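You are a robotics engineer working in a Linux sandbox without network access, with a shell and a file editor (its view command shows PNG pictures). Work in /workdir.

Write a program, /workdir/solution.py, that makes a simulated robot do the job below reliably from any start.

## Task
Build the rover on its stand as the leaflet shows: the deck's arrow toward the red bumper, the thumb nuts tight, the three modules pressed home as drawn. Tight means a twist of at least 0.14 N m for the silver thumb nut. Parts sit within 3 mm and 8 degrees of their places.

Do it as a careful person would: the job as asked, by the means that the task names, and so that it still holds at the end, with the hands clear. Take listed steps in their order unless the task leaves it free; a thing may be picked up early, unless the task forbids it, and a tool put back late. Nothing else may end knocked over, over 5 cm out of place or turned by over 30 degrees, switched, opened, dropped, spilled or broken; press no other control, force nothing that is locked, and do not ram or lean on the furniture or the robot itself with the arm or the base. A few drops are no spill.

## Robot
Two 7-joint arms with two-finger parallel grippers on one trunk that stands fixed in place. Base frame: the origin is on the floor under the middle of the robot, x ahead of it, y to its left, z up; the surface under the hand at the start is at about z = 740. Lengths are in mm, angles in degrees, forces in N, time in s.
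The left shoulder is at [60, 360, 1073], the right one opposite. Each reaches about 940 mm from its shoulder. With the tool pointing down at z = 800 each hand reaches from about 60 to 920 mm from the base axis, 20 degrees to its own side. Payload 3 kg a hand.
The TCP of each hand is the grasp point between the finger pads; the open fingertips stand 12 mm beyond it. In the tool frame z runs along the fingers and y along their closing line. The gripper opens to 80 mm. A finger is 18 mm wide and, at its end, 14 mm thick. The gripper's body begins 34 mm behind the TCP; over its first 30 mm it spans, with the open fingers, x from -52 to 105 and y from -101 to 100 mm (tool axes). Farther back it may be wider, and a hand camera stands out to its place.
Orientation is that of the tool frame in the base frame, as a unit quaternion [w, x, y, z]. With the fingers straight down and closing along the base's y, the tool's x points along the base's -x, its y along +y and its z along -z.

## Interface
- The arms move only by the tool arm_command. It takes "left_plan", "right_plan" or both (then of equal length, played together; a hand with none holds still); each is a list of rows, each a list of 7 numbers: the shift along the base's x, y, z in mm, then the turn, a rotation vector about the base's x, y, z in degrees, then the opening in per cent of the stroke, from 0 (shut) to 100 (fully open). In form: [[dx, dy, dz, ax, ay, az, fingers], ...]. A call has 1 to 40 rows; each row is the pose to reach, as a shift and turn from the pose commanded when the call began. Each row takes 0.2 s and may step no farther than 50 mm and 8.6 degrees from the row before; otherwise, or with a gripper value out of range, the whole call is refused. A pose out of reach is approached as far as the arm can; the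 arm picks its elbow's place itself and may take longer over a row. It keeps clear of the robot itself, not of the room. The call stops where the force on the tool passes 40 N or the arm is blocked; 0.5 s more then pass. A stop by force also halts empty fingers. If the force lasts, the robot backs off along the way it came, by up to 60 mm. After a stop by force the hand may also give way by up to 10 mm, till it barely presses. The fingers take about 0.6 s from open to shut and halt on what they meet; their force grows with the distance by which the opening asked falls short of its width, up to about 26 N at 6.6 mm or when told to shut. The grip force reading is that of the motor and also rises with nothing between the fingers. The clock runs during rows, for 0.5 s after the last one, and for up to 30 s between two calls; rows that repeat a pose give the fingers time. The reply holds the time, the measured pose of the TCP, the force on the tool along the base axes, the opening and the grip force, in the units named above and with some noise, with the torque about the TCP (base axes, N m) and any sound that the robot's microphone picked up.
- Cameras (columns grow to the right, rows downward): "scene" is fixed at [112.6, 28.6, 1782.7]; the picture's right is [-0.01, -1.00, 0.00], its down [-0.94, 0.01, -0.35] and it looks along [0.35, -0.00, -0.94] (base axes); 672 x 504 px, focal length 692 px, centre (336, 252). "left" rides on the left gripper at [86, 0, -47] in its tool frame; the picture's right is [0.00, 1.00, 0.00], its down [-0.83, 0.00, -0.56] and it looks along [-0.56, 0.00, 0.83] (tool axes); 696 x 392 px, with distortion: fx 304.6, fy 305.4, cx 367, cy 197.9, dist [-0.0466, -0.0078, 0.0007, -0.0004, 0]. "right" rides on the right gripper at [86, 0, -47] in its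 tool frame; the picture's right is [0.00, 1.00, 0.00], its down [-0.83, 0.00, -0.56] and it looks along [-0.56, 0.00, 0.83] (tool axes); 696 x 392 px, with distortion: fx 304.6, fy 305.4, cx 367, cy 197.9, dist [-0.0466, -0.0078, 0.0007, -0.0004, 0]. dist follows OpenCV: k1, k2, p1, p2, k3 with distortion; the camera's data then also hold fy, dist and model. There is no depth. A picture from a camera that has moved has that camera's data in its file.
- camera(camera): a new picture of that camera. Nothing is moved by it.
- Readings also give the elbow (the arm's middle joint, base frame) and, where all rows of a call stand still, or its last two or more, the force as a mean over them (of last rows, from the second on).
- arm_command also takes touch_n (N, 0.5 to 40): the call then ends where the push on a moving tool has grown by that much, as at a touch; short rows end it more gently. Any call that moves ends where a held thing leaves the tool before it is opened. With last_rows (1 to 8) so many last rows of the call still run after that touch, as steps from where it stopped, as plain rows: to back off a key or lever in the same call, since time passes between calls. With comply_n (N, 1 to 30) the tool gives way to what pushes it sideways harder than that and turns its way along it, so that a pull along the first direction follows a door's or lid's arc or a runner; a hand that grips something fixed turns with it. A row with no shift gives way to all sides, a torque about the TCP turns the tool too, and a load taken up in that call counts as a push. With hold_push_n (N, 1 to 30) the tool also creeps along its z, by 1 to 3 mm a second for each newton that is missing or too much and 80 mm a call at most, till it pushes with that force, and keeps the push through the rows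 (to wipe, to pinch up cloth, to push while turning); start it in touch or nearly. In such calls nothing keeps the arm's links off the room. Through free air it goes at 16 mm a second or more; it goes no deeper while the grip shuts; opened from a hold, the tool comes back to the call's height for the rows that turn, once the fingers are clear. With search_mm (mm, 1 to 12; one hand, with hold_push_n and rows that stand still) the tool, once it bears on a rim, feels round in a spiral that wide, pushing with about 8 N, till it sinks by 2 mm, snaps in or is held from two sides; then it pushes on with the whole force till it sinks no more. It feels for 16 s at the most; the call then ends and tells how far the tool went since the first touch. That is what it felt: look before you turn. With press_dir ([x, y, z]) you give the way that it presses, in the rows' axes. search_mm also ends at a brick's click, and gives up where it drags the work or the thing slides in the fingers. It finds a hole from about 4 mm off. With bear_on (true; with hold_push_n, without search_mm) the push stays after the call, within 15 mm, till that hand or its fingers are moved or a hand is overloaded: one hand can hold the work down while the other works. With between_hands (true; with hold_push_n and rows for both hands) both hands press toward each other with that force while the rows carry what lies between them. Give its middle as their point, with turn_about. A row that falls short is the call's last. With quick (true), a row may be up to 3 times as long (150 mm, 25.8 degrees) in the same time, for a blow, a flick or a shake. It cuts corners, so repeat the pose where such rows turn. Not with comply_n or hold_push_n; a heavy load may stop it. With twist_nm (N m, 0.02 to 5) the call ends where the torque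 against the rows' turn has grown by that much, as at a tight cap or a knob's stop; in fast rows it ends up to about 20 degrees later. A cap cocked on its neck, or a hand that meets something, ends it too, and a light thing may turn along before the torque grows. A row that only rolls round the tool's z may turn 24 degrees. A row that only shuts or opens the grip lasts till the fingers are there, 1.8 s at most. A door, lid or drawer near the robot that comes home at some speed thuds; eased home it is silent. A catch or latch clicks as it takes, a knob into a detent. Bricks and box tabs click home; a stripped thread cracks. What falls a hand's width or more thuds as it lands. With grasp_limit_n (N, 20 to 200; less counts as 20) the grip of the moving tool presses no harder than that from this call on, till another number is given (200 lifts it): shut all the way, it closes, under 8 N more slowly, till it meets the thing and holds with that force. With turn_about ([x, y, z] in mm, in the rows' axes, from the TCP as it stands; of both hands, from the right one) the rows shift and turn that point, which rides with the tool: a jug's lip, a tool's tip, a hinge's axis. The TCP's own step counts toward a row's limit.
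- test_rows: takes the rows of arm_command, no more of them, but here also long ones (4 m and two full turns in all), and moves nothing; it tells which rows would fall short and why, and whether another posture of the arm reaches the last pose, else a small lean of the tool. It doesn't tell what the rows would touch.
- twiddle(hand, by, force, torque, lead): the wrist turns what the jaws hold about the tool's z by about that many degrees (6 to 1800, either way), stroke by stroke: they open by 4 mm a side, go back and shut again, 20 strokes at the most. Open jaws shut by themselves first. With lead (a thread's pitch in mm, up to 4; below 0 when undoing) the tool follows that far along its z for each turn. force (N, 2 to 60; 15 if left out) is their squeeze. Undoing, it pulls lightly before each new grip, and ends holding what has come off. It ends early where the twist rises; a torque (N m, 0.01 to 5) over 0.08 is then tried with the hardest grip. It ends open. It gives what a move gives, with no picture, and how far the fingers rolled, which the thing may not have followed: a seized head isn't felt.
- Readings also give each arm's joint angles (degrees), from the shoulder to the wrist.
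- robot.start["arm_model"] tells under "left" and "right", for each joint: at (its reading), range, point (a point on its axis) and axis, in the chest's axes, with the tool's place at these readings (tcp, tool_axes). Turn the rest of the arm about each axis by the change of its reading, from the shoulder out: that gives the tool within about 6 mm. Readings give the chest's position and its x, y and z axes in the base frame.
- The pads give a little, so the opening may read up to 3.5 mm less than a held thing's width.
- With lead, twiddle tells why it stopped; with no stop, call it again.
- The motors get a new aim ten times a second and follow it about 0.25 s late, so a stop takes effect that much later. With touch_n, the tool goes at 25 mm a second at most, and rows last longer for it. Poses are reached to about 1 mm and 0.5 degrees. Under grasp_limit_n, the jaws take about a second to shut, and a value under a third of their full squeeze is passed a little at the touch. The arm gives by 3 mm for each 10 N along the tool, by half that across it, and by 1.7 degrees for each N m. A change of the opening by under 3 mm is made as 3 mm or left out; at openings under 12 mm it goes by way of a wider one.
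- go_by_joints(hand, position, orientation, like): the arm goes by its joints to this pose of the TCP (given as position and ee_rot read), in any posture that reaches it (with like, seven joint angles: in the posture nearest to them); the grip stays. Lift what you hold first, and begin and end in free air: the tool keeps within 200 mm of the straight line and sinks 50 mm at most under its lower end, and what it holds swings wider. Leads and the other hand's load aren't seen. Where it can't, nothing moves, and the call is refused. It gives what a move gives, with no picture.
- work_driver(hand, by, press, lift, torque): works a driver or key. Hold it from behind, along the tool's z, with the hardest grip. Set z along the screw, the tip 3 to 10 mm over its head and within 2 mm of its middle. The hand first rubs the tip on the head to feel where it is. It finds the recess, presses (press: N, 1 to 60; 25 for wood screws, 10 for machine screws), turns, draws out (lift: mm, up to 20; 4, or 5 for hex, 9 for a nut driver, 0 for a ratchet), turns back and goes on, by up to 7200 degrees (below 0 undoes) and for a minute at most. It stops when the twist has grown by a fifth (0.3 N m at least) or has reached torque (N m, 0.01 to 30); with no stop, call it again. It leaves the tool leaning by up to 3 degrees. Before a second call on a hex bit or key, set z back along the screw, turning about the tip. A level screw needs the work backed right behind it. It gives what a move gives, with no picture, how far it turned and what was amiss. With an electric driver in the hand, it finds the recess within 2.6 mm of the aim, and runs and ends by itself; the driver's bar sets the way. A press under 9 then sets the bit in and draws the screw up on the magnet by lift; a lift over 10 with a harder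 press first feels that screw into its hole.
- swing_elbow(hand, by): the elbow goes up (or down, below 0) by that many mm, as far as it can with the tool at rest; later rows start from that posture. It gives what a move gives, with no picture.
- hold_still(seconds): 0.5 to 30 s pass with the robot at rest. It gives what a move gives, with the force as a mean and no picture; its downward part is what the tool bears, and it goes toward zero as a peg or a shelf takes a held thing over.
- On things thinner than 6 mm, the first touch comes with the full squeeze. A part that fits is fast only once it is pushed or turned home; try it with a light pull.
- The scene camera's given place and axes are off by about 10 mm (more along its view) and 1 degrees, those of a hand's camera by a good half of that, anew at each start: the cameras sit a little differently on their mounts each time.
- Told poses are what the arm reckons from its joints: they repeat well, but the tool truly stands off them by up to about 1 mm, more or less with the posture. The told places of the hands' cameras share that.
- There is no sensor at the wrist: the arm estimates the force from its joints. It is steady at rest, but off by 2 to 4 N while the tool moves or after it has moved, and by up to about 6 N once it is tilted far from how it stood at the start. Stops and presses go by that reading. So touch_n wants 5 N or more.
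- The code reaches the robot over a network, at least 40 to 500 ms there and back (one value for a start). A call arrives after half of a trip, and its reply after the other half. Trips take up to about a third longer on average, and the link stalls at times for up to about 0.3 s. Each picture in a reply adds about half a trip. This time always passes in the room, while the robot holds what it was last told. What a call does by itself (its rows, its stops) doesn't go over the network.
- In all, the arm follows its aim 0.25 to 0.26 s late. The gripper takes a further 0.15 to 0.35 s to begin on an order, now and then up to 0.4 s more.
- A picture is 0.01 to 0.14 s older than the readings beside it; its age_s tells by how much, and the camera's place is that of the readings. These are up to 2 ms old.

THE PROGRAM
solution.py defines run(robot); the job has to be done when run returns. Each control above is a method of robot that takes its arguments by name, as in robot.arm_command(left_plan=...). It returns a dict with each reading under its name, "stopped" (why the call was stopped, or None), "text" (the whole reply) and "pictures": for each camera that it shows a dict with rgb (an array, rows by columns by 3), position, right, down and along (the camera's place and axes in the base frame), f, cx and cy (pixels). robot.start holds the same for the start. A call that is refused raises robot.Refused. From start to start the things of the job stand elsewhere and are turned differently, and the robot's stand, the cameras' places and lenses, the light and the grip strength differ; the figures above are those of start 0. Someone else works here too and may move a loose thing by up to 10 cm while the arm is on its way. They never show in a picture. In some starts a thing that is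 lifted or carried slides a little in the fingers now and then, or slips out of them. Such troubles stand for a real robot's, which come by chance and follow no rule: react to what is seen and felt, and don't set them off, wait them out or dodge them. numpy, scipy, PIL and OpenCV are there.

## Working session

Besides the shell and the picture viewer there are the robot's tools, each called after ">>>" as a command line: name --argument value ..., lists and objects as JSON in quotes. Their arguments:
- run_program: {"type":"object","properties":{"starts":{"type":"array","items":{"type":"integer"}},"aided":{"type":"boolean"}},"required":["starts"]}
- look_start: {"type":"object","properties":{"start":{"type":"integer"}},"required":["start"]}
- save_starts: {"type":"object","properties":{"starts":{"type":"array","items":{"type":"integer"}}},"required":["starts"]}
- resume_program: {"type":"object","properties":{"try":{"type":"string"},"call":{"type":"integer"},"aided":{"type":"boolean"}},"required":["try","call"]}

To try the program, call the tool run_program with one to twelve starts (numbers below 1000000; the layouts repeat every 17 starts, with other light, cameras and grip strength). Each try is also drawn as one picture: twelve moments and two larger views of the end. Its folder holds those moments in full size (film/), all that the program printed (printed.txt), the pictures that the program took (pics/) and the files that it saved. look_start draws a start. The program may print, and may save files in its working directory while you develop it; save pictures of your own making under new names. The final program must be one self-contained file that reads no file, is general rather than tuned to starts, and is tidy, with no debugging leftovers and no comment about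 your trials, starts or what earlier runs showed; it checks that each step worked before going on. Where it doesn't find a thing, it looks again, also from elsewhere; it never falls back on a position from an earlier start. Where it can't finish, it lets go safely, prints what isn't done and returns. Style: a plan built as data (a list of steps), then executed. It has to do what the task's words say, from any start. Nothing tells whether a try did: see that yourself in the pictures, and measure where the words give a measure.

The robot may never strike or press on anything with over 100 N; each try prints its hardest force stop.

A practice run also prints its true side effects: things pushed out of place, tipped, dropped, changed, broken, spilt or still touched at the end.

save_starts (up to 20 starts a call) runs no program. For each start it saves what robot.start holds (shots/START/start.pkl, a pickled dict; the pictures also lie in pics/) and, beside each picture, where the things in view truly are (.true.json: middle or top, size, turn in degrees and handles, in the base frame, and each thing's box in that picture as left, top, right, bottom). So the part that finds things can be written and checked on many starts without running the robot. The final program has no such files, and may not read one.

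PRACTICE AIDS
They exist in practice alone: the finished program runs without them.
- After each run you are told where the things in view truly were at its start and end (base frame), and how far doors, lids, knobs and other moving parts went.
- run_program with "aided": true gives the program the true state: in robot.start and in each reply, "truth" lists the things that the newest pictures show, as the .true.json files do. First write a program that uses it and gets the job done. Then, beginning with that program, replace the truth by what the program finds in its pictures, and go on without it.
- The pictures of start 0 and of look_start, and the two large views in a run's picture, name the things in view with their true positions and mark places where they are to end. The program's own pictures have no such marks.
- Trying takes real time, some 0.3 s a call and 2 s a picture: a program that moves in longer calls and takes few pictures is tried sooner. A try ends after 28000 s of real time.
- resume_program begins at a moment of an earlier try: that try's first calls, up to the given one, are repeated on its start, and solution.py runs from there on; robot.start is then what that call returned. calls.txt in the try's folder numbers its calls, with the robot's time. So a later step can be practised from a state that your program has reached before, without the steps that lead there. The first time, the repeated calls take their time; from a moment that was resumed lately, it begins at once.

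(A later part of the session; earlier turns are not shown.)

>>> run_program --starts '[238,239,241,242,244,245,247,249,250,251,253,254]' --aided true

```text
start 238: the program ran to its end; ended at 3516 s after 2216 calls; force stops 0; side effects: none; picture: runs/027_start238/film.png
truly, at the start (base frame, mm): wheel drive middle [543.0, 297.0, 768.0], turned -74.0 degrees; wheel drive middle [451.0, 284.0, 768.0], turned -122.0 degrees; wheel drive middle [660.0, 140.0, 763.0], turned -35.0 degrees; wheel drive middle [426.0, 183.0, 768.0], turned 38.0 degrees; rover battery middle [467.0, 25.0, 757.0], turned -18.0 degrees; deck spacer middle [371.0, -132.0, 760.0], turned -82.0 degrees; deck spacer middle [627.0, -137.0, 760.0], turned -90.0 degrees; deck spacer middle [478.0, -243.0, 760.0], turned -12.0 degrees; deck spacer middle [693.0, -419.0, 752.0], turned 33.0 degrees; rover deck middle [578.0, -323.0, 781.0], turned -90.0 degrees; silver thumb nut middle [352.0, 108.0, 750.0], turned 91.0 degrees; silver thumb nut middle [405.0, -285.0, 754.0], turned -3.0 degrees; silver thumb nut middle [427.0, -137.0, 754.0], turned -80.0 degrees; silver thumb nut middle [500.0, -105.0, 754.0], turned 88.0 degrees; motor driver middle [493.0, -294.0, 757.0], turned 30.0 degrees; rover controller middle [483.0, -177.0, 754.0], turned -7.0 degrees
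truly, at the end (base frame, mm): wheel drive middle [591.0, -152.0, 793.0], turned 90.0 degrees; wheel drive middle [523.0, -153.0, 793.0], turned -90.0 degrees; wheel drive middle [523.0, 15.0, 793.0], turned -90.0 degrees; wheel drive middle [591.0, 15.0, 793.0], turned 90.0 degrees; rover battery middle [558.0, -69.0, 792.0], turned -90.0 degrees; deck spacer middle [521.0, -29.0, 794.0], turned -54.0 degrees; deck spacer middle [522.0, -109.0, 794.0], turned 3.0 degrees; rover deck middle [558.0, -69.0, 827.0], turned -90.0 degrees; silver thumb nut middle [521.0, -109.0, 815.0], turned 20.0 degrees; silver thumb nut middle [522.0, -29.0, 815.0], turned 73.0 degrees; silver thumb nut middle [594.0, -29.0, 815.0], turned -66.0 degrees; silver thumb nut middle [593.0, -109.0, 815.0], turned -141.0 degrees; motor driver middle [558.0, 9.0, 821.0], turned -90.0 degrees; rover controller middle [559.0, -149.0, 817.0], turned -90.0 degrees; range sensor middle [558.0, -71.0, 856.0], turned -90.0 degrees
The rover is built.

start 239: the program ran to its end; ended at 1713 s after 1099 calls; force stops 0; side effects: none; picture: runs/027_start239/film.png
truly, at the start (base frame, mm): wheel drive middle [355.0, 272.0, 781.0], turned -90.0 degrees; wheel drive middle [301.0, 444.0, 768.0], turned 50.0 degrees; wheel drive middle [402.0, 384.0, 768.0], turned 32.0 degrees; wheel drive middle [538.0, 383.0, 768.0], turned 176.0 degrees; rover battery middle [369.0, 139.0, 757.0], turned -163.0 degrees; deck spacer middle [273.0, -15.0, 760.0], turned 30.0 degrees; deck spacer middle [404.0, -242.0, 760.0], turned -59.0 degrees; deck spacer middle [400.0, -100.0, 760.0], turned -116.0 degrees; deck spacer middle [393.0, -296.0, 760.0], turned 68.0 degrees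; rover deck middle [478.0, -173.0, 781.0], turned -90.0 degrees; silver thumb nut middle [291.0, -69.0, 754.0], turned 15.0 degrees; silver thumb nut middle [257.0, 83.0, 750.0], turned 58.0 degrees; silver thumb nut middle [255.0, 201.0, 748.0], turned 147.0 degrees; silver thumb nut middle [255.0, -233.0, 748.0], turned -150.0 degrees; motor driver middle [334.0, -143.0, 758.0], turned -79.0 degrees; rover controller middle [331.0, -7.0, 754.0], turned -24.0 degrees
truly, at the end (base frame, mm): wheel drive middle [491.0, 165.0, 793.0], turned 90.0 degrees; wheel drive middle [423.0, -2.0, 793.0], turned -90.0 degrees; wheel drive middle [423.0, 166.0, 793.0], turned -90.0 degrees; wheel drive middle [491.0, -2.0, 793.0], turned 90.0 degrees; deck spacer middle [421.0, 122.0, 794.0], turned -56.0 degrees; rover deck middle [458.0, 81.0, 827.0], turned -90.0 degrees; silver thumb nut middle [494.0, 42.0, 815.0], turned -64.0 degrees; silver thumb nut middle [494.0, 122.0, 815.0], turned 17.0 degrees; silver thumb nut middle [422.0, 122.0, 815.0], turned -60.0 degrees; silver thumb nut middle [422.0, 42.0, 815.0], turned -172.0 degrees; motor driver middle [459.0, 159.0, 821.0], turned -90.0 degrees; rover controller middle [458.0, 1.0, 818.0], turned -90.0 degrees; range sensor middle [458.0, 79.0, 856.0], turned -89.0 degrees
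The rover is built.

start 241: the program ran to its end; ended at 6679 s after 3769 calls; force stops 1, the hardest at 42 N; side effects: none; picture: runs/027_start241/film.png
truly, at the start (base frame, mm): wheel drive middle [555.0, 222.0, 781.0], turned -91.0 degrees; wheel drive middle [536.0, 398.0, 768.0], turned -26.0 degrees; wheel drive middle [616.0, 205.0, 773.0], turned 145.0 degrees; wheel drive middle [650.0, 357.0, 768.0], turned -161.0 degrees; rover battery middle [749.0, 265.0, 757.0], turned 57.0 degrees; deck spacer middle [468.0, 168.0, 760.0], turned -83.0 degrees; deck spacer middle [531.0, -244.0, 760.0], turned 66.0 degrees; deck spacer middle [546.0, -298.0, 760.0], turned 132.0 degrees; deck spacer middle [756.0, -20.0, 746.0], turned -84.0 degrees; rover deck middle [678.0, -223.0, 781.0], turned -90.0 degrees; silver thumb nut middle [594.0, 5.0, 754.0], turned -16.0 degrees; silver thumb nut middle [555.0, -2.0, 754.0], turned -9.0 degrees; silver thumb nut middle [451.0, -309.0, 750.0], turned -88.0 degrees; silver thumb nut middle [465.0, 92.0, 754.0], turned 42.0 degrees; motor driver middle [740.0, -85.0, 758.0], turned 109.0 degrees; rover controller middle [536.0, -413.0, 746.0], turned 118.0 degrees
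truly, at the end (base frame, mm): wheel drive middle [626.0, -50.0, 793.0], turned -90.0 degrees; wheel drive middle [694.0, -50.0, 793.0], turned 91.0 degrees; wheel drive middle [625.0, 117.0, 793.0], turned -90.0 degrees; wheel drive middle [693.0, 117.0, 793.0], turned 90.0 degrees; deck spacer middle [623.0, 73.0, 794.0], turned 91.0 degrees; deck spacer middle [623.0, -6.0, 794.0], turned -78.0 degrees; rover deck middle [659.0, 34.0, 827.0], turned -90.0 degrees; silver thumb nut middle [623.0, 73.0, 815.0], turned 114.0 degrees; silver thumb nut middle [696.0, -6.0, 815.0], turned -179.0 degrees; silver thumb nut middle [624.0, -7.0, 815.0], turned 74.0 degrees; silver thumb nut middle [695.0, 74.0, 815.0], turned -104.0 degrees; motor driver middle [680.0, -30.0, 818.0], turned 47.0 degrees; rover controller middle [648.0, -51.0, 821.0], turned 90.0 degrees; range sensor middle [764.0, -270.0, 749.0], turned -154.0 degrees
Not done: place the controller, press the controller, place the motor

start 242: the program ran to its end; ended at 2260 s after 1471 calls; force stops 0; side effects: none; picture: runs/027_start242/film.png
truly, at the start (base frame, mm): wheel drive middle [365.0, 252.0, 768.0], turned -5.0 degrees; wheel drive middle [339.0, 338.0, 768.0], turned 81.0 degrees; wheel drive middle [617.0, 409.0, 763.0], turned -69.0 degrees; wheel drive middle [535.0, 313.0, 771.0], turned 76.0 degrees; rover battery middle [409.0, 128.0, 757.0], turned -46.0 degrees; deck spacer middle [359.0, -20.0, 760.0], turned 176.0 degrees; deck spacer middle [426.0, -169.0, 760.0], turned 53.0 degrees; deck spacer middle [605.0, -27.0, 746.0], turned 93.0 degrees; deck spacer middle [389.0, -186.0, 760.0], turned -161.0 degrees; rover deck middle [528.0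, -173.0, 781.0], turned -90.0 degrees; silver thumb nut middle [307.0, 106.0, 750.0], turned -90.0 degrees; silver thumb nut middle [302.0, -19.0, 750.0], turned -90.0 degrees; silver thumb nut middle [306.0, -103.0, 749.0], turned -92.0 degrees; silver thumb nut middle [342.0, -233.0, 754.0], turned -131.0 degrees; motor driver middle [408.0, -237.0, 757.0], turned -60.0 degrees; rover controller middle [388.0, -373.0, 746.0], turned 176.0 degrees
truly, at the end (base frame, mm): wheel drive middle [475.0, 166.0, 793.0], turned -90.0 degrees; wheel drive middle [510.0, 51.0, 807.0], turned -65.0 degrees; wheel drive middle [543.0, 166.0, 793.0], turned 91.0 degrees; wheel drive middle [541.0, -2.0, 793.0], turned 90.0 degrees; rover battery middle [353.0, 62.0, 757.0], turned 60.0 degrees; deck spacer middle [359.0, -20.0, 760.0], turned 176.0 degrees; deck spacer middle [426.0, -169.0, 760.0], turned 53.0 degrees; deck spacer middle [344.0, 162.0, 760.0], turned 39.0 degrees; deck spacer middle [389.0, -186.0, 760.0], turned -161.0 degrees; rover deck middle [528.0, -173.0, 781.0], turned -90.0 degrees; silver thumb nut middle [307.0, 106.0, 750.0], turned -90.0 degrees; silver thumb nut middle [302.0, -19.0, 750.0], turned -90.0 degrees; silver thumb nut middle [306.0, -103.0, 749.0], turned -92.0 degrees; silver thumb nut middle [342.0, -233.0, 754.0], turned -131.0 degrees; motor driver middle [408.0, -237.0, 757.0], turned -60.0 degrees; rover controller middle [388.0, -373.0, 746.0], turned 176.0 degrees
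Not done: place the front right wheel drive, place the battery, place

start 244: the program ran to its end; ended at 3310 s after 2114 calls; force stops 0; side effects: none; picture: runs/027_start244/film.png
truly, at the start (base frame, mm): wheel drive middle [630.0, 253.0, 768.0], turned -165.0 degrees; wheel drive middle [563.0, 158.0, 781.0], turned -43.0 degrees; wheel drive middle [681.0, 173.0, 760.0], turned -90.0 degrees; wheel drive middle [432.0, 336.0, 768.0], turned 102.0 degrees; rover battery middle [421.0, 64.0, 757.0], turned 137.0 degrees; deck spacer middle [364.0, 285.0, 760.0], turned 81.0 degrees; deck spacer middle [473.0, -150.0, 760.0], turned 11.0 degrees; deck spacer middle [666.0, -142.0, 752.0], turned 21.0 degrees; deck spacer middle [512.0, -249.0, 760.0], turned 163.0 degrees; rover deck middle [578.0, -273.0, 781.0], turned -90.0 degrees; silver thumb nut middle [355.0, 143.0, 749.0], turned 116.0 degrees; silver thumb nut middle [377.0, -399.0, 754.0], turned -107.0 degrees; silver thumb nut middle [651.0, -15.0, 748.0], turned -87.0 degrees; silver thumb nut middle [374.0, -87.0, 754.0], turned 52.0 degrees; motor driver middle [463.0, -240.0, 762.0], turned -90.0 degrees; rover controller middle [653.0, -79.0, 746.0], turned 175.0 degrees
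truly, at the end (base frame, mm): wheel drive middle [523.0, 66.0, 793.0], turned -90.0 degrees; wheel drive middle [592.0, 67.0, 793.0], turned 90.0 degrees; wheel drive middle [591.0, -101.0, 793.0], turned 90.0 degrees; wheel drive middle [523.0, -101.0, 793.0], turned -90.0 degrees; rover battery middle [557.0, -18.0, 793.0], turned -90.0 degrees; deck spacer middle [521.0, 22.0, 794.0], turned 2.0 degrees; deck spacer middle [593.0, 22.0, 794.0], turned -116.0 degrees; deck spacer middle [593.0, -58.0, 794.0], turned 116.0 degrees; deck spacer middle [568.0, 27.0, 788.0], turned 125.0 degrees; rover deck middle [578.0, -273.0, 781.0], turned -90.0 degrees; silver thumb nut middle [355.0, 143.0, 749.0], turned 117.0 degrees; silver thumb nut middle [377.0, -399.0, 754.0], turned -107.0 degrees; silver thumb nut middle [402.0, -28.0, 754.0], turned -98.0 degrees; silver thumb nut middle [374.0, -87.0, 754.0], turned 52.0 degrees; motor driver middle [463.0, -240.0, 762.0], turned -90.0 degrees; rover controller middle [412.0, -140.0, 754.0], turned -131.0 degrees
Not done: place the front right spacer, check the parts under the deck

start 245: the program ran to its end; ended at 3019 s after 1862 calls; force stops 1, the hardest at 40 N; side effects: none; picture: runs/027_start245/film.png
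truly, at the start (base frame, mm): wheel drive middle [555.0, 222.0, 781.0], turned -90.0 degrees; wheel drive middle [679.0, 395.0, 768.0], turned -109.0 degrees; wheel drive middle [756.0, 197.0, 763.0], turned -88.0 degrees; wheel drive middle [484.0, 349.0, 768.0], turned 90.0 degrees; rover battery middle [484.0, 154.0, 757.0], turned 96.0 degrees; deck spacer middle [488.0, -124.0, 760.0], turned 168.0 degrees; deck spacer middle [762.0, -34.0, 752.0], turned 128.0 degrees; deck spacer middle [601.0, -145.0, 760.0], turned -83.0 degrees; deck spacer middle [728.0, -57.0, 760.0], turned 93.0 degrees; rover deck middle [678.0, -223.0, 781.0], turned -90.0 degrees; silver thumb nut middle [476.0, -70.0, 754.0], turned -63.0 degrees; silver thumb nut middle [481.0, 9.0, 754.0], turned -170.0 degrees; silver thumb nut middle [715.0, 7.0, 754.0], turned -66.0 degrees; silver thumb nut middle [473.0, -270.0, 754.0], turned 151.0 degrees; motor driver middle [574.0, -90.0, 758.0], turned -160.0 degrees; rover controller middle [596.0, -250.0, 754.0], turned -179.0 degrees
truly, at the end (base frame, mm): wheel drive middle [692.0, 115.0, 793.0], turned 90.0 degrees; wheel drive middle [692.0, -52.0, 793.0], turned 90.0 degrees; wheel drive middle [624.0, -52.0, 793.0], turned -90.0 degrees; wheel drive middle [624.0, 116.0, 793.0], turned -90.0 degrees; rover battery middle [658.0, 32.0, 792.0], turned 90.0 degrees; deck spacer middle [622.0, 71.0, 794.0], turned -59.0 degrees; rover deck middle [657.0, 32.0, 827.0], turned -90.0 degrees; silver thumb nut middle [622.0, 72.0, 815.0], turned -76.0 degrees; silver thumb nut middle [694.0, 72.0, 815.0], turned -162.0 degrees; silver thumb nut middle [694.0, -8.0, 815.0], turned -4.0 degrees; silver thumb nut middle [622.0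, -8.0, 815.0], turned 27.0 degrees; motor driver middle [658.0, 110.0, 820.0], turned -90.0 degrees; rover controller middle [658.0, -48.0, 817.0], turned -90.0 degrees; range sensor middle [657.0, 30.0, 856.0], turned -90.0 degrees
The rover is built.

start 247: the program ran to its end; ended at 2589 s after 1450 calls; force stops 0; side effects: none; picture: runs/027_start247/film.png
truly, at the start (base frame, mm): wheel drive middle [403.0, 203.0, 768.0], turned -93.0 degrees; wheel drive middle [658.0, 218.0, 763.0], turned -42.0 degrees; wheel drive middle [574.0, 184.0, 773.0], turned -99.0 degrees; wheel drive middle [521.0, 407.0, 768.0], turned 9.0 degrees; rover battery middle [398.0, 104.0, 757.0], turned -26.0 degrees; deck spacer middle [364.0, -170.0, 760.0], turned -138.0 degrees; deck spacer middle [489.0, -46.0, 760.0], turned 30.0 degrees; deck spacer middle [437.0, -210.0, 760.0], turned 59.0 degrees; deck spacer middle [433.0, -145.0, 760.0], turned -158.0 degrees; rover deck middle [578.0, -223.0, 781.0], turned -90.0 degrees; silver thumb nut middle [620.0, 16.0, 754.0], turned -76.0 degrees; silver thumb nut middle [355.0, -271.0, 748.0], turned -90.0 degrees; silver thumb nut middle [357.0, -40.0, 750.0], turned 153.0 degrees; silver thumb nut middle [357.0, -311.0, 750.0], turned 93.0 degrees; motor driver middle [498.0, -177.0, 758.0], turned 30.0 degrees; rover controller middle [464.0, -253.0, 758.0], turned -90.0 degrees
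truly, at the end (base frame, mm): wheel drive middle [591.0, 115.0, 793.0], turned 90.0 degrees; wheel drive middle [523.0, 115.0, 793.0], turned -90.0 degrees; wheel drive middle [523.0, -52.0, 793.0], turned -89.0 degrees; wheel drive middle [591.0, -52.0, 793.0], turned 90.0 degrees; deck spacer middle [521.0, -9.0, 794.0], turned -105.0 degrees; deck spacer middle [522.0, 72.0, 794.0], turned -54.0 degrees; rover deck middle [558.0, 32.0, 827.0], turned -90.0 degrees; silver thumb nut middle [594.0, 72.0, 815.0], turned -79.0 degrees; silver thumb nut middle [594.0, -8.0, 815.0], turned 151.0 degrees; silver thumb nut middle [522.0, -8.0, 815.0], turned 166.0 degrees; silver thumb nut middle [522.0, 72.0, 815.0], turned -39.0 degrees; motor driver middle [558.0, 110.0, 820.0], turned -90.0 degrees; rover controller middle [558.0, -48.0, 817.0], turned -90.0 degrees; range sensor middle [558.0, 30.0, 856.0], turned -90.0 degrees
The rover is built.

start 249: the program ran to its end; ended at 3367 s after 2100 calls; force stops 0; side effects: none; picture: runs/027_start249/film.png
truly, at the start (base frame, mm): wheel drive middle [358.0, 218.0, 768.0], turned -163.0 degrees; wheel drive middle [589.0, 241.0, 765.0], turned 111.0 degrees; wheel drive middle [492.0, 279.0, 768.0], turned 32.0 degrees; wheel drive middle [546.0, 374.0, 768.0], turned -134.0 degrees; rover battery middle [400.0, 139.0, 757.0], turned 125.0 degrees; deck spacer middle [305.0, -50.0, 752.0], turned -60.0 degrees; deck spacer middle [592.0, -28.0, 760.0], turned -99.0 degrees; deck spacer middle [480.0, -368.0, 752.0], turned 103.0 degrees; deck spacer middle [385.0, -304.0, 760.0], turned -165.0 degrees; rover deck middle [528.0, -223.0, 781.0], turned -90.0 degrees; silver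 thumb nut middle [348.0, -201.0, 754.0], turned 148.0 degrees; silver thumb nut middle [317.0, 8.0, 754.0], turned 30.0 degrees; silver thumb nut middle [316.0, 85.0, 754.0], turned 29.0 degrees; silver thumb nut middle [349.0, -277.0, 754.0], turned 130.0 degrees; motor driver middle [617.0, -223.0, 750.0], turned -65.0 degrees; rover controller middle [395.0, -394.0, 746.0], turned 36.0 degrees
truly, at the end (base frame, mm): wheel drive middle [542.0, -52.0, 793.0], turned 90.0 degrees; wheel drive middle [541.0, 116.0, 793.0], turned 90.0 degrees; wheel drive middle [474.0, 117.0, 793.0], turned -90.0 degrees; wheel drive middle [474.0, -52.0, 793.0], turned -90.0 degrees; rover battery middle [507.0, 32.0, 793.0], turned -90.0 degrees; deck spacer middle [472.0, 72.0, 794.0], turned 8.0 degrees; deck spacer middle [543.0, 73.0, 794.0], turned 161.0 degrees; deck spacer middle [522.0, -186.0, 769.0], turned 18.0 degrees; deck spacer middle [543.0, -8.0, 794.0], turned -70.0 degrees; rover deck middle [528.0, -223.0, 781.0], turned -90.0 degrees; silver thumb nut middle [348.0, -201.0, 754.0], turned 148.0 degrees; silver thumb nut middle [317.0, 8.0, 754.0], turned 30.0 degrees; silver thumb nut middle [316.0, 85.0, 754.0], turned 29.0 degrees; silver thumb nut middle [349.0, -277.0, 754.0], turned 130.0 degrees; motor driver middle [617.0, -223.0, 750.0], turned -65.0 degrees; rover controller middle [395.0, -394.0, 746.0], turned 36.0 degrees
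Not done: place the front right spacer, check the parts under the deck

start 250: the program ran to its end; ended at 2950 s after 1866 calls; force stops 0; side effects: none; picture: runs/027_start250/film.png
truly, at the start (base frame, mm): wheel drive middle [419.0, 30.0, 768.0], turned 109.0 degrees; wheel drive middle [538.0, 214.0, 780.0], turned -104.0 degrees; wheel drive middle [587.0, 87.0, 774.0], turned -76.0 degrees; wheel drive middle [630.0, 229.0, 768.0], turned 176.0 degrees; rover battery middle [650.0, 129.0, 756.0], turned -166.0 degrees; deck spacer middle [658.0, -99.0, 746.0], turned -93.0 degrees; deck spacer middle [641.0, -169.0, 760.0], turned 170.0 degrees; deck spacer middle [655.0, -371.0, 746.0], turned -92.0 degrees; deck spacer middle [677.0, -130.0, 752.0], turned -87.0 degrees; rover deck middle [578.0, -323.0, 781.0], turned -90.0 degrees; silver thumb nut middle [376.0, -157.0, 754.0], turned 129.0 degrees; silver thumb nut middle [352.0, 127.0, 750.0], turned 97.0 degrees; silver thumb nut middle [364.0, -336.0, 754.0], turned 12.0 degrees; silver thumb nut middle [366.0, -374.0, 754.0], turned 177.0 degrees; motor driver middle [463.0, -476.0, 750.0], turned -13.0 degrees; rover controller middle [487.0, -224.0, 754.0], turned -108.0 degrees
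truly, at the end (base frame, mm): wheel drive middle [592.0, 15.0, 793.0], turned 90.0 degrees; wheel drive middle [592.0, -153.0, 793.0], turned 90.0 degrees; wheel drive middle [524.0, -153.0, 793.0], turned -90.0 degrees; wheel drive middle [524.0, 16.0, 793.0], turned -90.0 degrees; deck spacer middle [522.0, -29.0, 794.0], turned 22.0 degrees; deck spacer middle [521.0, -108.0, 794.0], turned 71.0 degrees; rover deck middle [558.0, -68.0, 827.0], turned -91.0 degrees; silver thumb nut middle [522.0, -28.0, 815.0], turned -133.0 degrees; silver thumb nut middle [522.0, -108.0, 815.0], turned -65.0 degrees; silver thumb nut middle [594.0, -29.0, 815.0], turned -51.0 degrees; silver thumb nut middle [594.0, -109.0, 815.0], turned 129.0 degrees; motor driver middle [559.0, 10.0, 821.0], turned -90.0 degrees; rover controller middle [558.0, -148.0, 817.0], turned -90.0 degrees; range sensor middle [558.0, -70.0, 856.0], turned -90.0 degrees
The rover is built.

start 251: the program ran to its end; ended at 2419 s after 1669 calls; force stops 0; side effects: rover drive on the floor; picture: runs/027_start251/film.png
truly, at the start (base frame, mm): wheel drive middle [586.0, 91.0, 765.0], turned 79.0 degrees; wheel drive middle [376.0, 195.0, 768.0], turned -119.0 degrees; wheel drive middle [383.0, 86.0, 779.0], turned -132.0 degrees; wheel drive middle [607.0, 197.0, 763.0], turned -84.0 degrees; rover battery middle [333.0, -66.0, 757.0], turned -1.0 degrees; deck spacer middle [318.0, -231.0, 760.0], turned -110.0 degrees; deck spacer middle [625.0, -184.0, 752.0], turned 121.0 degrees; deck spacer middle [435.0, -486.0, 760.0], turned 32.0 degrees; deck spacer middle [385.0, -231.0, 760.0], turned -58.0 degrees; rover deck middle [528.0, -373.0, 781.0],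 turned -90.0 degrees; silver thumb nut middle [325.0, -143.0, 754.0], turned -155.0 degrees; silver thumb nut middle [351.0, -347.0, 754.0], turned 68.0 degrees; silver thumb nut middle [444.0, -111.0, 754.0], turned -114.0 degrees; silver thumb nut middle [338.0, -471.0, 754.0], turned 86.0 degrees; motor driver middle [627.0, -389.0, 750.0], turned 33.0 degrees; rover controller middle [480.0, -573.0, 746.0], turned -58.0 degrees
truly, at the end (base frame, mm): wheel drive middle [542.0, -35.0, 793.0], turned 90.0 degrees; wheel drive middle [230.0, 25.0, 57.0], turned 86.0 degrees; wheel drive middle [541.0, -202.0, 793.0], turned 89.0 degrees; wheel drive middle [474.0, -34.0, 793.0], turned -90.0 degrees; rover battery middle [333.0, -66.0, 757.0], turned -1.0 degrees; deck spacer middle [318.0, -231.0, 760.0], turned -110.0 degrees; deck spacer middle [625.0, -184.0, 752.0], turned 121.0 degrees; deck spacer middle [435.0, -486.0, 760.0], turned 32.0 degrees; deck spacer middle [385.0, -231.0, 760.0], turned -59.0 degrees; rover deck middle [528.0, -373.0, 781.0], turned -90.0 degrees; silver thumb nut middle [325.0, -143.0, 754.0], turned -155.0 degrees; silver thumb nut middle [351.0, -347.0, 754.0], turned 68.0 degrees; silver thumb nut middle [472.0, 123.0, 754.0], turned 69.0 degrees; silver thumb nut middle [338.0, -471.0, 754.0], turned 86.0 degrees; motor driver middle [627.0, -389.0, 750.0], turned 33.0 degrees; rover controller middle [480.0, -573.0, 746.0], turned -58.0 degrees
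Not done: place the front right wheel drive, place the battery, place

start 253: the program ran to its end; ended at 2974 s after 2019 calls; force stops 0; side effects: none; picture: runs/027_start253/film.png
truly, at the start (base frame, mm): wheel drive middle [331.0, 145.0, 768.0], turned 131.0 degrees; wheel drive middle [483.0, 296.0, 768.0], turned 20.0 degrees; wheel drive middle [608.0, 299.0, 763.0], turned -85.0 degrees; wheel drive middle [523.0, 395.0, 768.0], turned -15.0 degrees; rover battery middle [330.0, 302.0, 757.0], turned 150.0 degrees; deck spacer middle [319.0, 87.0, 760.0], turned 3.0 degrees; deck spacer middle [447.0, -130.0, 760.0], turned 144.0 degrees; deck spacer middle [381.0, -113.0, 760.0], turned 163.0 degrees; deck spacer middle [624.0, -128.0, 752.0], turned 71.0 degrees; rover deck middle [528.0, -223.0, 781.0], turned -90.0 degrees; silver thumb nut middle [378.0, 7.0, 754.0], turned -128.0 degrees; silver thumb nut middle [599.0, 28.0, 750.0], turned -94.0 degrees; silver thumb nut middle [325.0, -234.0, 754.0], turned -44.0 degrees; silver thumb nut middle [317.0, 12.0, 754.0], turned -16.0 degrees; motor driver middle [416.0, -43.0, 758.0], turned 81.0 degrees; rover controller middle [410.0, -229.0, 755.0], turned -140.0 degrees
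truly, at the end (base frame, mm): wheel drive middle [543.0, 116.0, 793.0], turned 90.0 degrees; wheel drive middle [475.0, 116.0, 793.0], turned -90.0 degrees; wheel drive middle [475.0, -52.0, 793.0], turned -90.0 degrees; wheel drive middle [543.0, -52.0, 793.0], turned 90.0 degrees; deck spacer middle [474.0, 72.0, 794.0], turned -19.0 degrees; rover deck middle [510.0, 32.0, 827.0], turned -90.0 degrees; silver thumb nut middle [545.0, -9.0, 815.0], turned -179.0 degrees; silver thumb nut middle [545.0, 71.0, 815.0], turned 61.0 degrees; silver thumb nut middle [473.0, -9.0, 815.0], turned -140.0 degrees; silver thumb nut middle [473.0, 71.0, 815.0], turned -83.0 degrees; motor driver middle [510.0, 110.0, 821.0], turned -89.0 degrees; rover controller middle [510.0, -48.0, 817.0], turned -90.0 degrees; range sensor middle [510.0, 30.0, 856.0], turned -92.0 degrees
The rover is built.

start 254: the program ran to its end; ended at 3700 s after 2328 calls; force stops 0; side effects: rover nut on the floor; picture: runs/027_start254/film.png
truly, at the start (base frame, mm): wheel drive middle [539.0, 195.0, 773.0], turned -24.0 degrees; wheel drive middle [421.0, 325.0, 768.0], turned -116.0 degrees; wheel drive middle [571.0, 351.0, 768.0], turned 61.0 degrees; wheel drive middle [650.0, 195.0, 765.0], turned 139.0 degrees; rover battery middle [452.0, 84.0, 757.0], turned -178.0 degrees; deck spacer middle [376.0, 210.0, 760.0], turned 8.0 degrees; deck spacer middle [472.0, -202.0, 760.0], turned -179.0 degrees; deck spacer middle [636.0, -71.0, 760.0], turned -62.0 degrees; deck spacer middle [452.0, -398.0, 760.0], turned 89.0 degrees; rover deck middle [578.0, -273.0, 781.0], turned -90.0 degrees; silver thumb nut middle [495.0, -33.0, 754.0], turned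 146.0 degrees; silver thumb nut middle [372.0, 34.0, 754.0], turned 69.0 degrees; silver thumb nut middle [377.0, -151.0, 754.0], turned 57.0 degrees; silver thumb nut middle [357.0, -369.0, 750.0], turned 154.0 degrees; motor driver middle [537.0, -430.0, 750.0], turned 114.0 degrees; rover controller middle [649.0, -234.0, 746.0], turned 0.0 degrees
truly, at the end (base frame, mm): wheel drive middle [524.0, 67.0, 793.0], turned -90.0 degrees; wheel drive middle [592.0, -101.0, 793.0], turned 90.0 degrees; wheel drive middle [524.0, -101.0, 793.0], turned -90.0 degrees; wheel drive middle [591.0, 67.0, 793.0], turned 90.0 degrees; rover battery middle [558.0, -17.0, 792.0], turned 90.0 degrees; deck spacer middle [594.0, -57.0, 794.0], turned 139.0 degrees; deck spacer middle [585.0, -72.0, 794.0], turned -172.0 degrees; deck spacer middle [594.0, 23.0, 794.0], turned -161.0 degrees; deck spacer middle [521.0, 22.0, 794.0], turned 37.0 degrees; rover deck middle [578.0, -273.0, 781.0], turned -90.0 degrees; silver thumb nut middle [383.0, -28.0, 754.0], turned 151.0 degrees; silver thumb nut middle [449.0, -163.0, 6.0], turned 86.0 degrees; silver thumb nut middle [377.0, -151.0, 754.0], turned 57.0 degrees; silver thumb nut middle [357.0, -369.0, 750.0], turned 154.0 degrees; motor driver middle [537.0, -430.0, 750.0], turned 114.0 degrees; rover controller middle [649.0, -234.0, 746.0], turned 0.0 degrees
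Not done: place the front right spacer, check the parts under the deck
```

```bash
cd /workdir; ls; cd dev; ls; wc -l src/*.py; cat build.sh; cat x_drop.py
```

```text
__pycache__
dev
pics
runs
shots
solution.py
start0
v
L
build.sh
cache
cal0.py
cal_l.pkl
cal_r.pkl
dry.py
e1.py
e2.py
e3.py
ed.py
fitdev.py
geo.py
heldstat.py
lib.py
lint.py
m1.py
m2.py
m3.py
pushes.py
pushplot.py
sheet.py
show.py
slidstat.py
sm.sh
solution_018dev.py
src
src_014
src_015
src_018
src_024
src_026
t1.py
t2.py
t3.py
t4.py
t_acc.py
t_board.py
t_box.py
t_cal.py
t_con.py
t_fin.py
t_find.py
t_graze.py
t_graze2.py
t_hold.py
t_kit.py
t_leaf.py
t_lev.py
t_lev2.py
t_list.py
t_near.py
t_ortho.py
t_out.py
t_over.py
t_piv.py
t_plan.py
t_scene.py
t_see.py
t_slid.py
t_spots.py
t_tmp.py
t_way.py
t_why.py
tilts.py
tr.py
truth.pkl
vw.py
x_base.py
x_drag.py
x_drop.py
x_nut.py
x_nut2.py
x_nut3.py
x_over.py
x_press.py
x_short.py
x_survey.py
z_dev.py
   267 src/a_geom.py
   151 src/b_kit.py
   187 src/c_view.py
    59 src/d_fit.py
   326 src/e_find.py
   212 src/f_arm.py
   314 src/g_plan.py
   115 src/h_scene.py
   231 src/i_hands.py
   479 src/j_job.py
  2341 total
#!/usr/bin/env bash
# build.sh            -> final solution;  build.sh dev "python lines" [extra file] -> with logging wrapper
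cd /workdir/dev
cat src/*.py > ../solution.py
if [ "$1" = dev ]; then cat z_dev.py >> ../solution.py; [ -n "$3" ] && cat $3 >> ../solution.py; echo "$2" >> ../solution.py; fi
python -m py_compile ../solution.py && wc -l ../solution.py
_swing, _RD, _DROPS = Arm.swing, np.random.default_rng(), [0]
def _dropping(self, goal, like=None):
    if self.load and like is None and _DROPS[0] < 6 and _RD.random() < (0.4 if self.load.kind.count == 1 else 0.2):
        u = _RD.random(); _DROPS[0] += 1
        q = (1 - u) * self.reading("joint angles") + u * self.posture(goal)
        _swing(self, (inverse(self.frame) @ self.linkage.forward(q[None])[0])[0], q)
        say('DROP', self.load.kind.name, fmt(self.tool @ self.held))
        self.play([self.aim] * 3, self.reading("opening") + 14)
        self.play([self.aim] * 3, 0)
        raise Setback("test drop")
    return _swing(self, goal, like)
Arm.swing = _dropping
def print(*a, **k):
    if 'file' in k: return _print(*a, **k)
    say('PRINT', *a)
    if a[0].startswith(('Not done', 'The rover')): _print(*[x[:60] for x in a])
```

```bash
cd /workdir/dev; bash build.sh; python lint.py; grep -n "say(\|open(\|pickle\|truth" ../solution.py | head; cp -r src src_028
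```

```text
2341 ../solution.py
```

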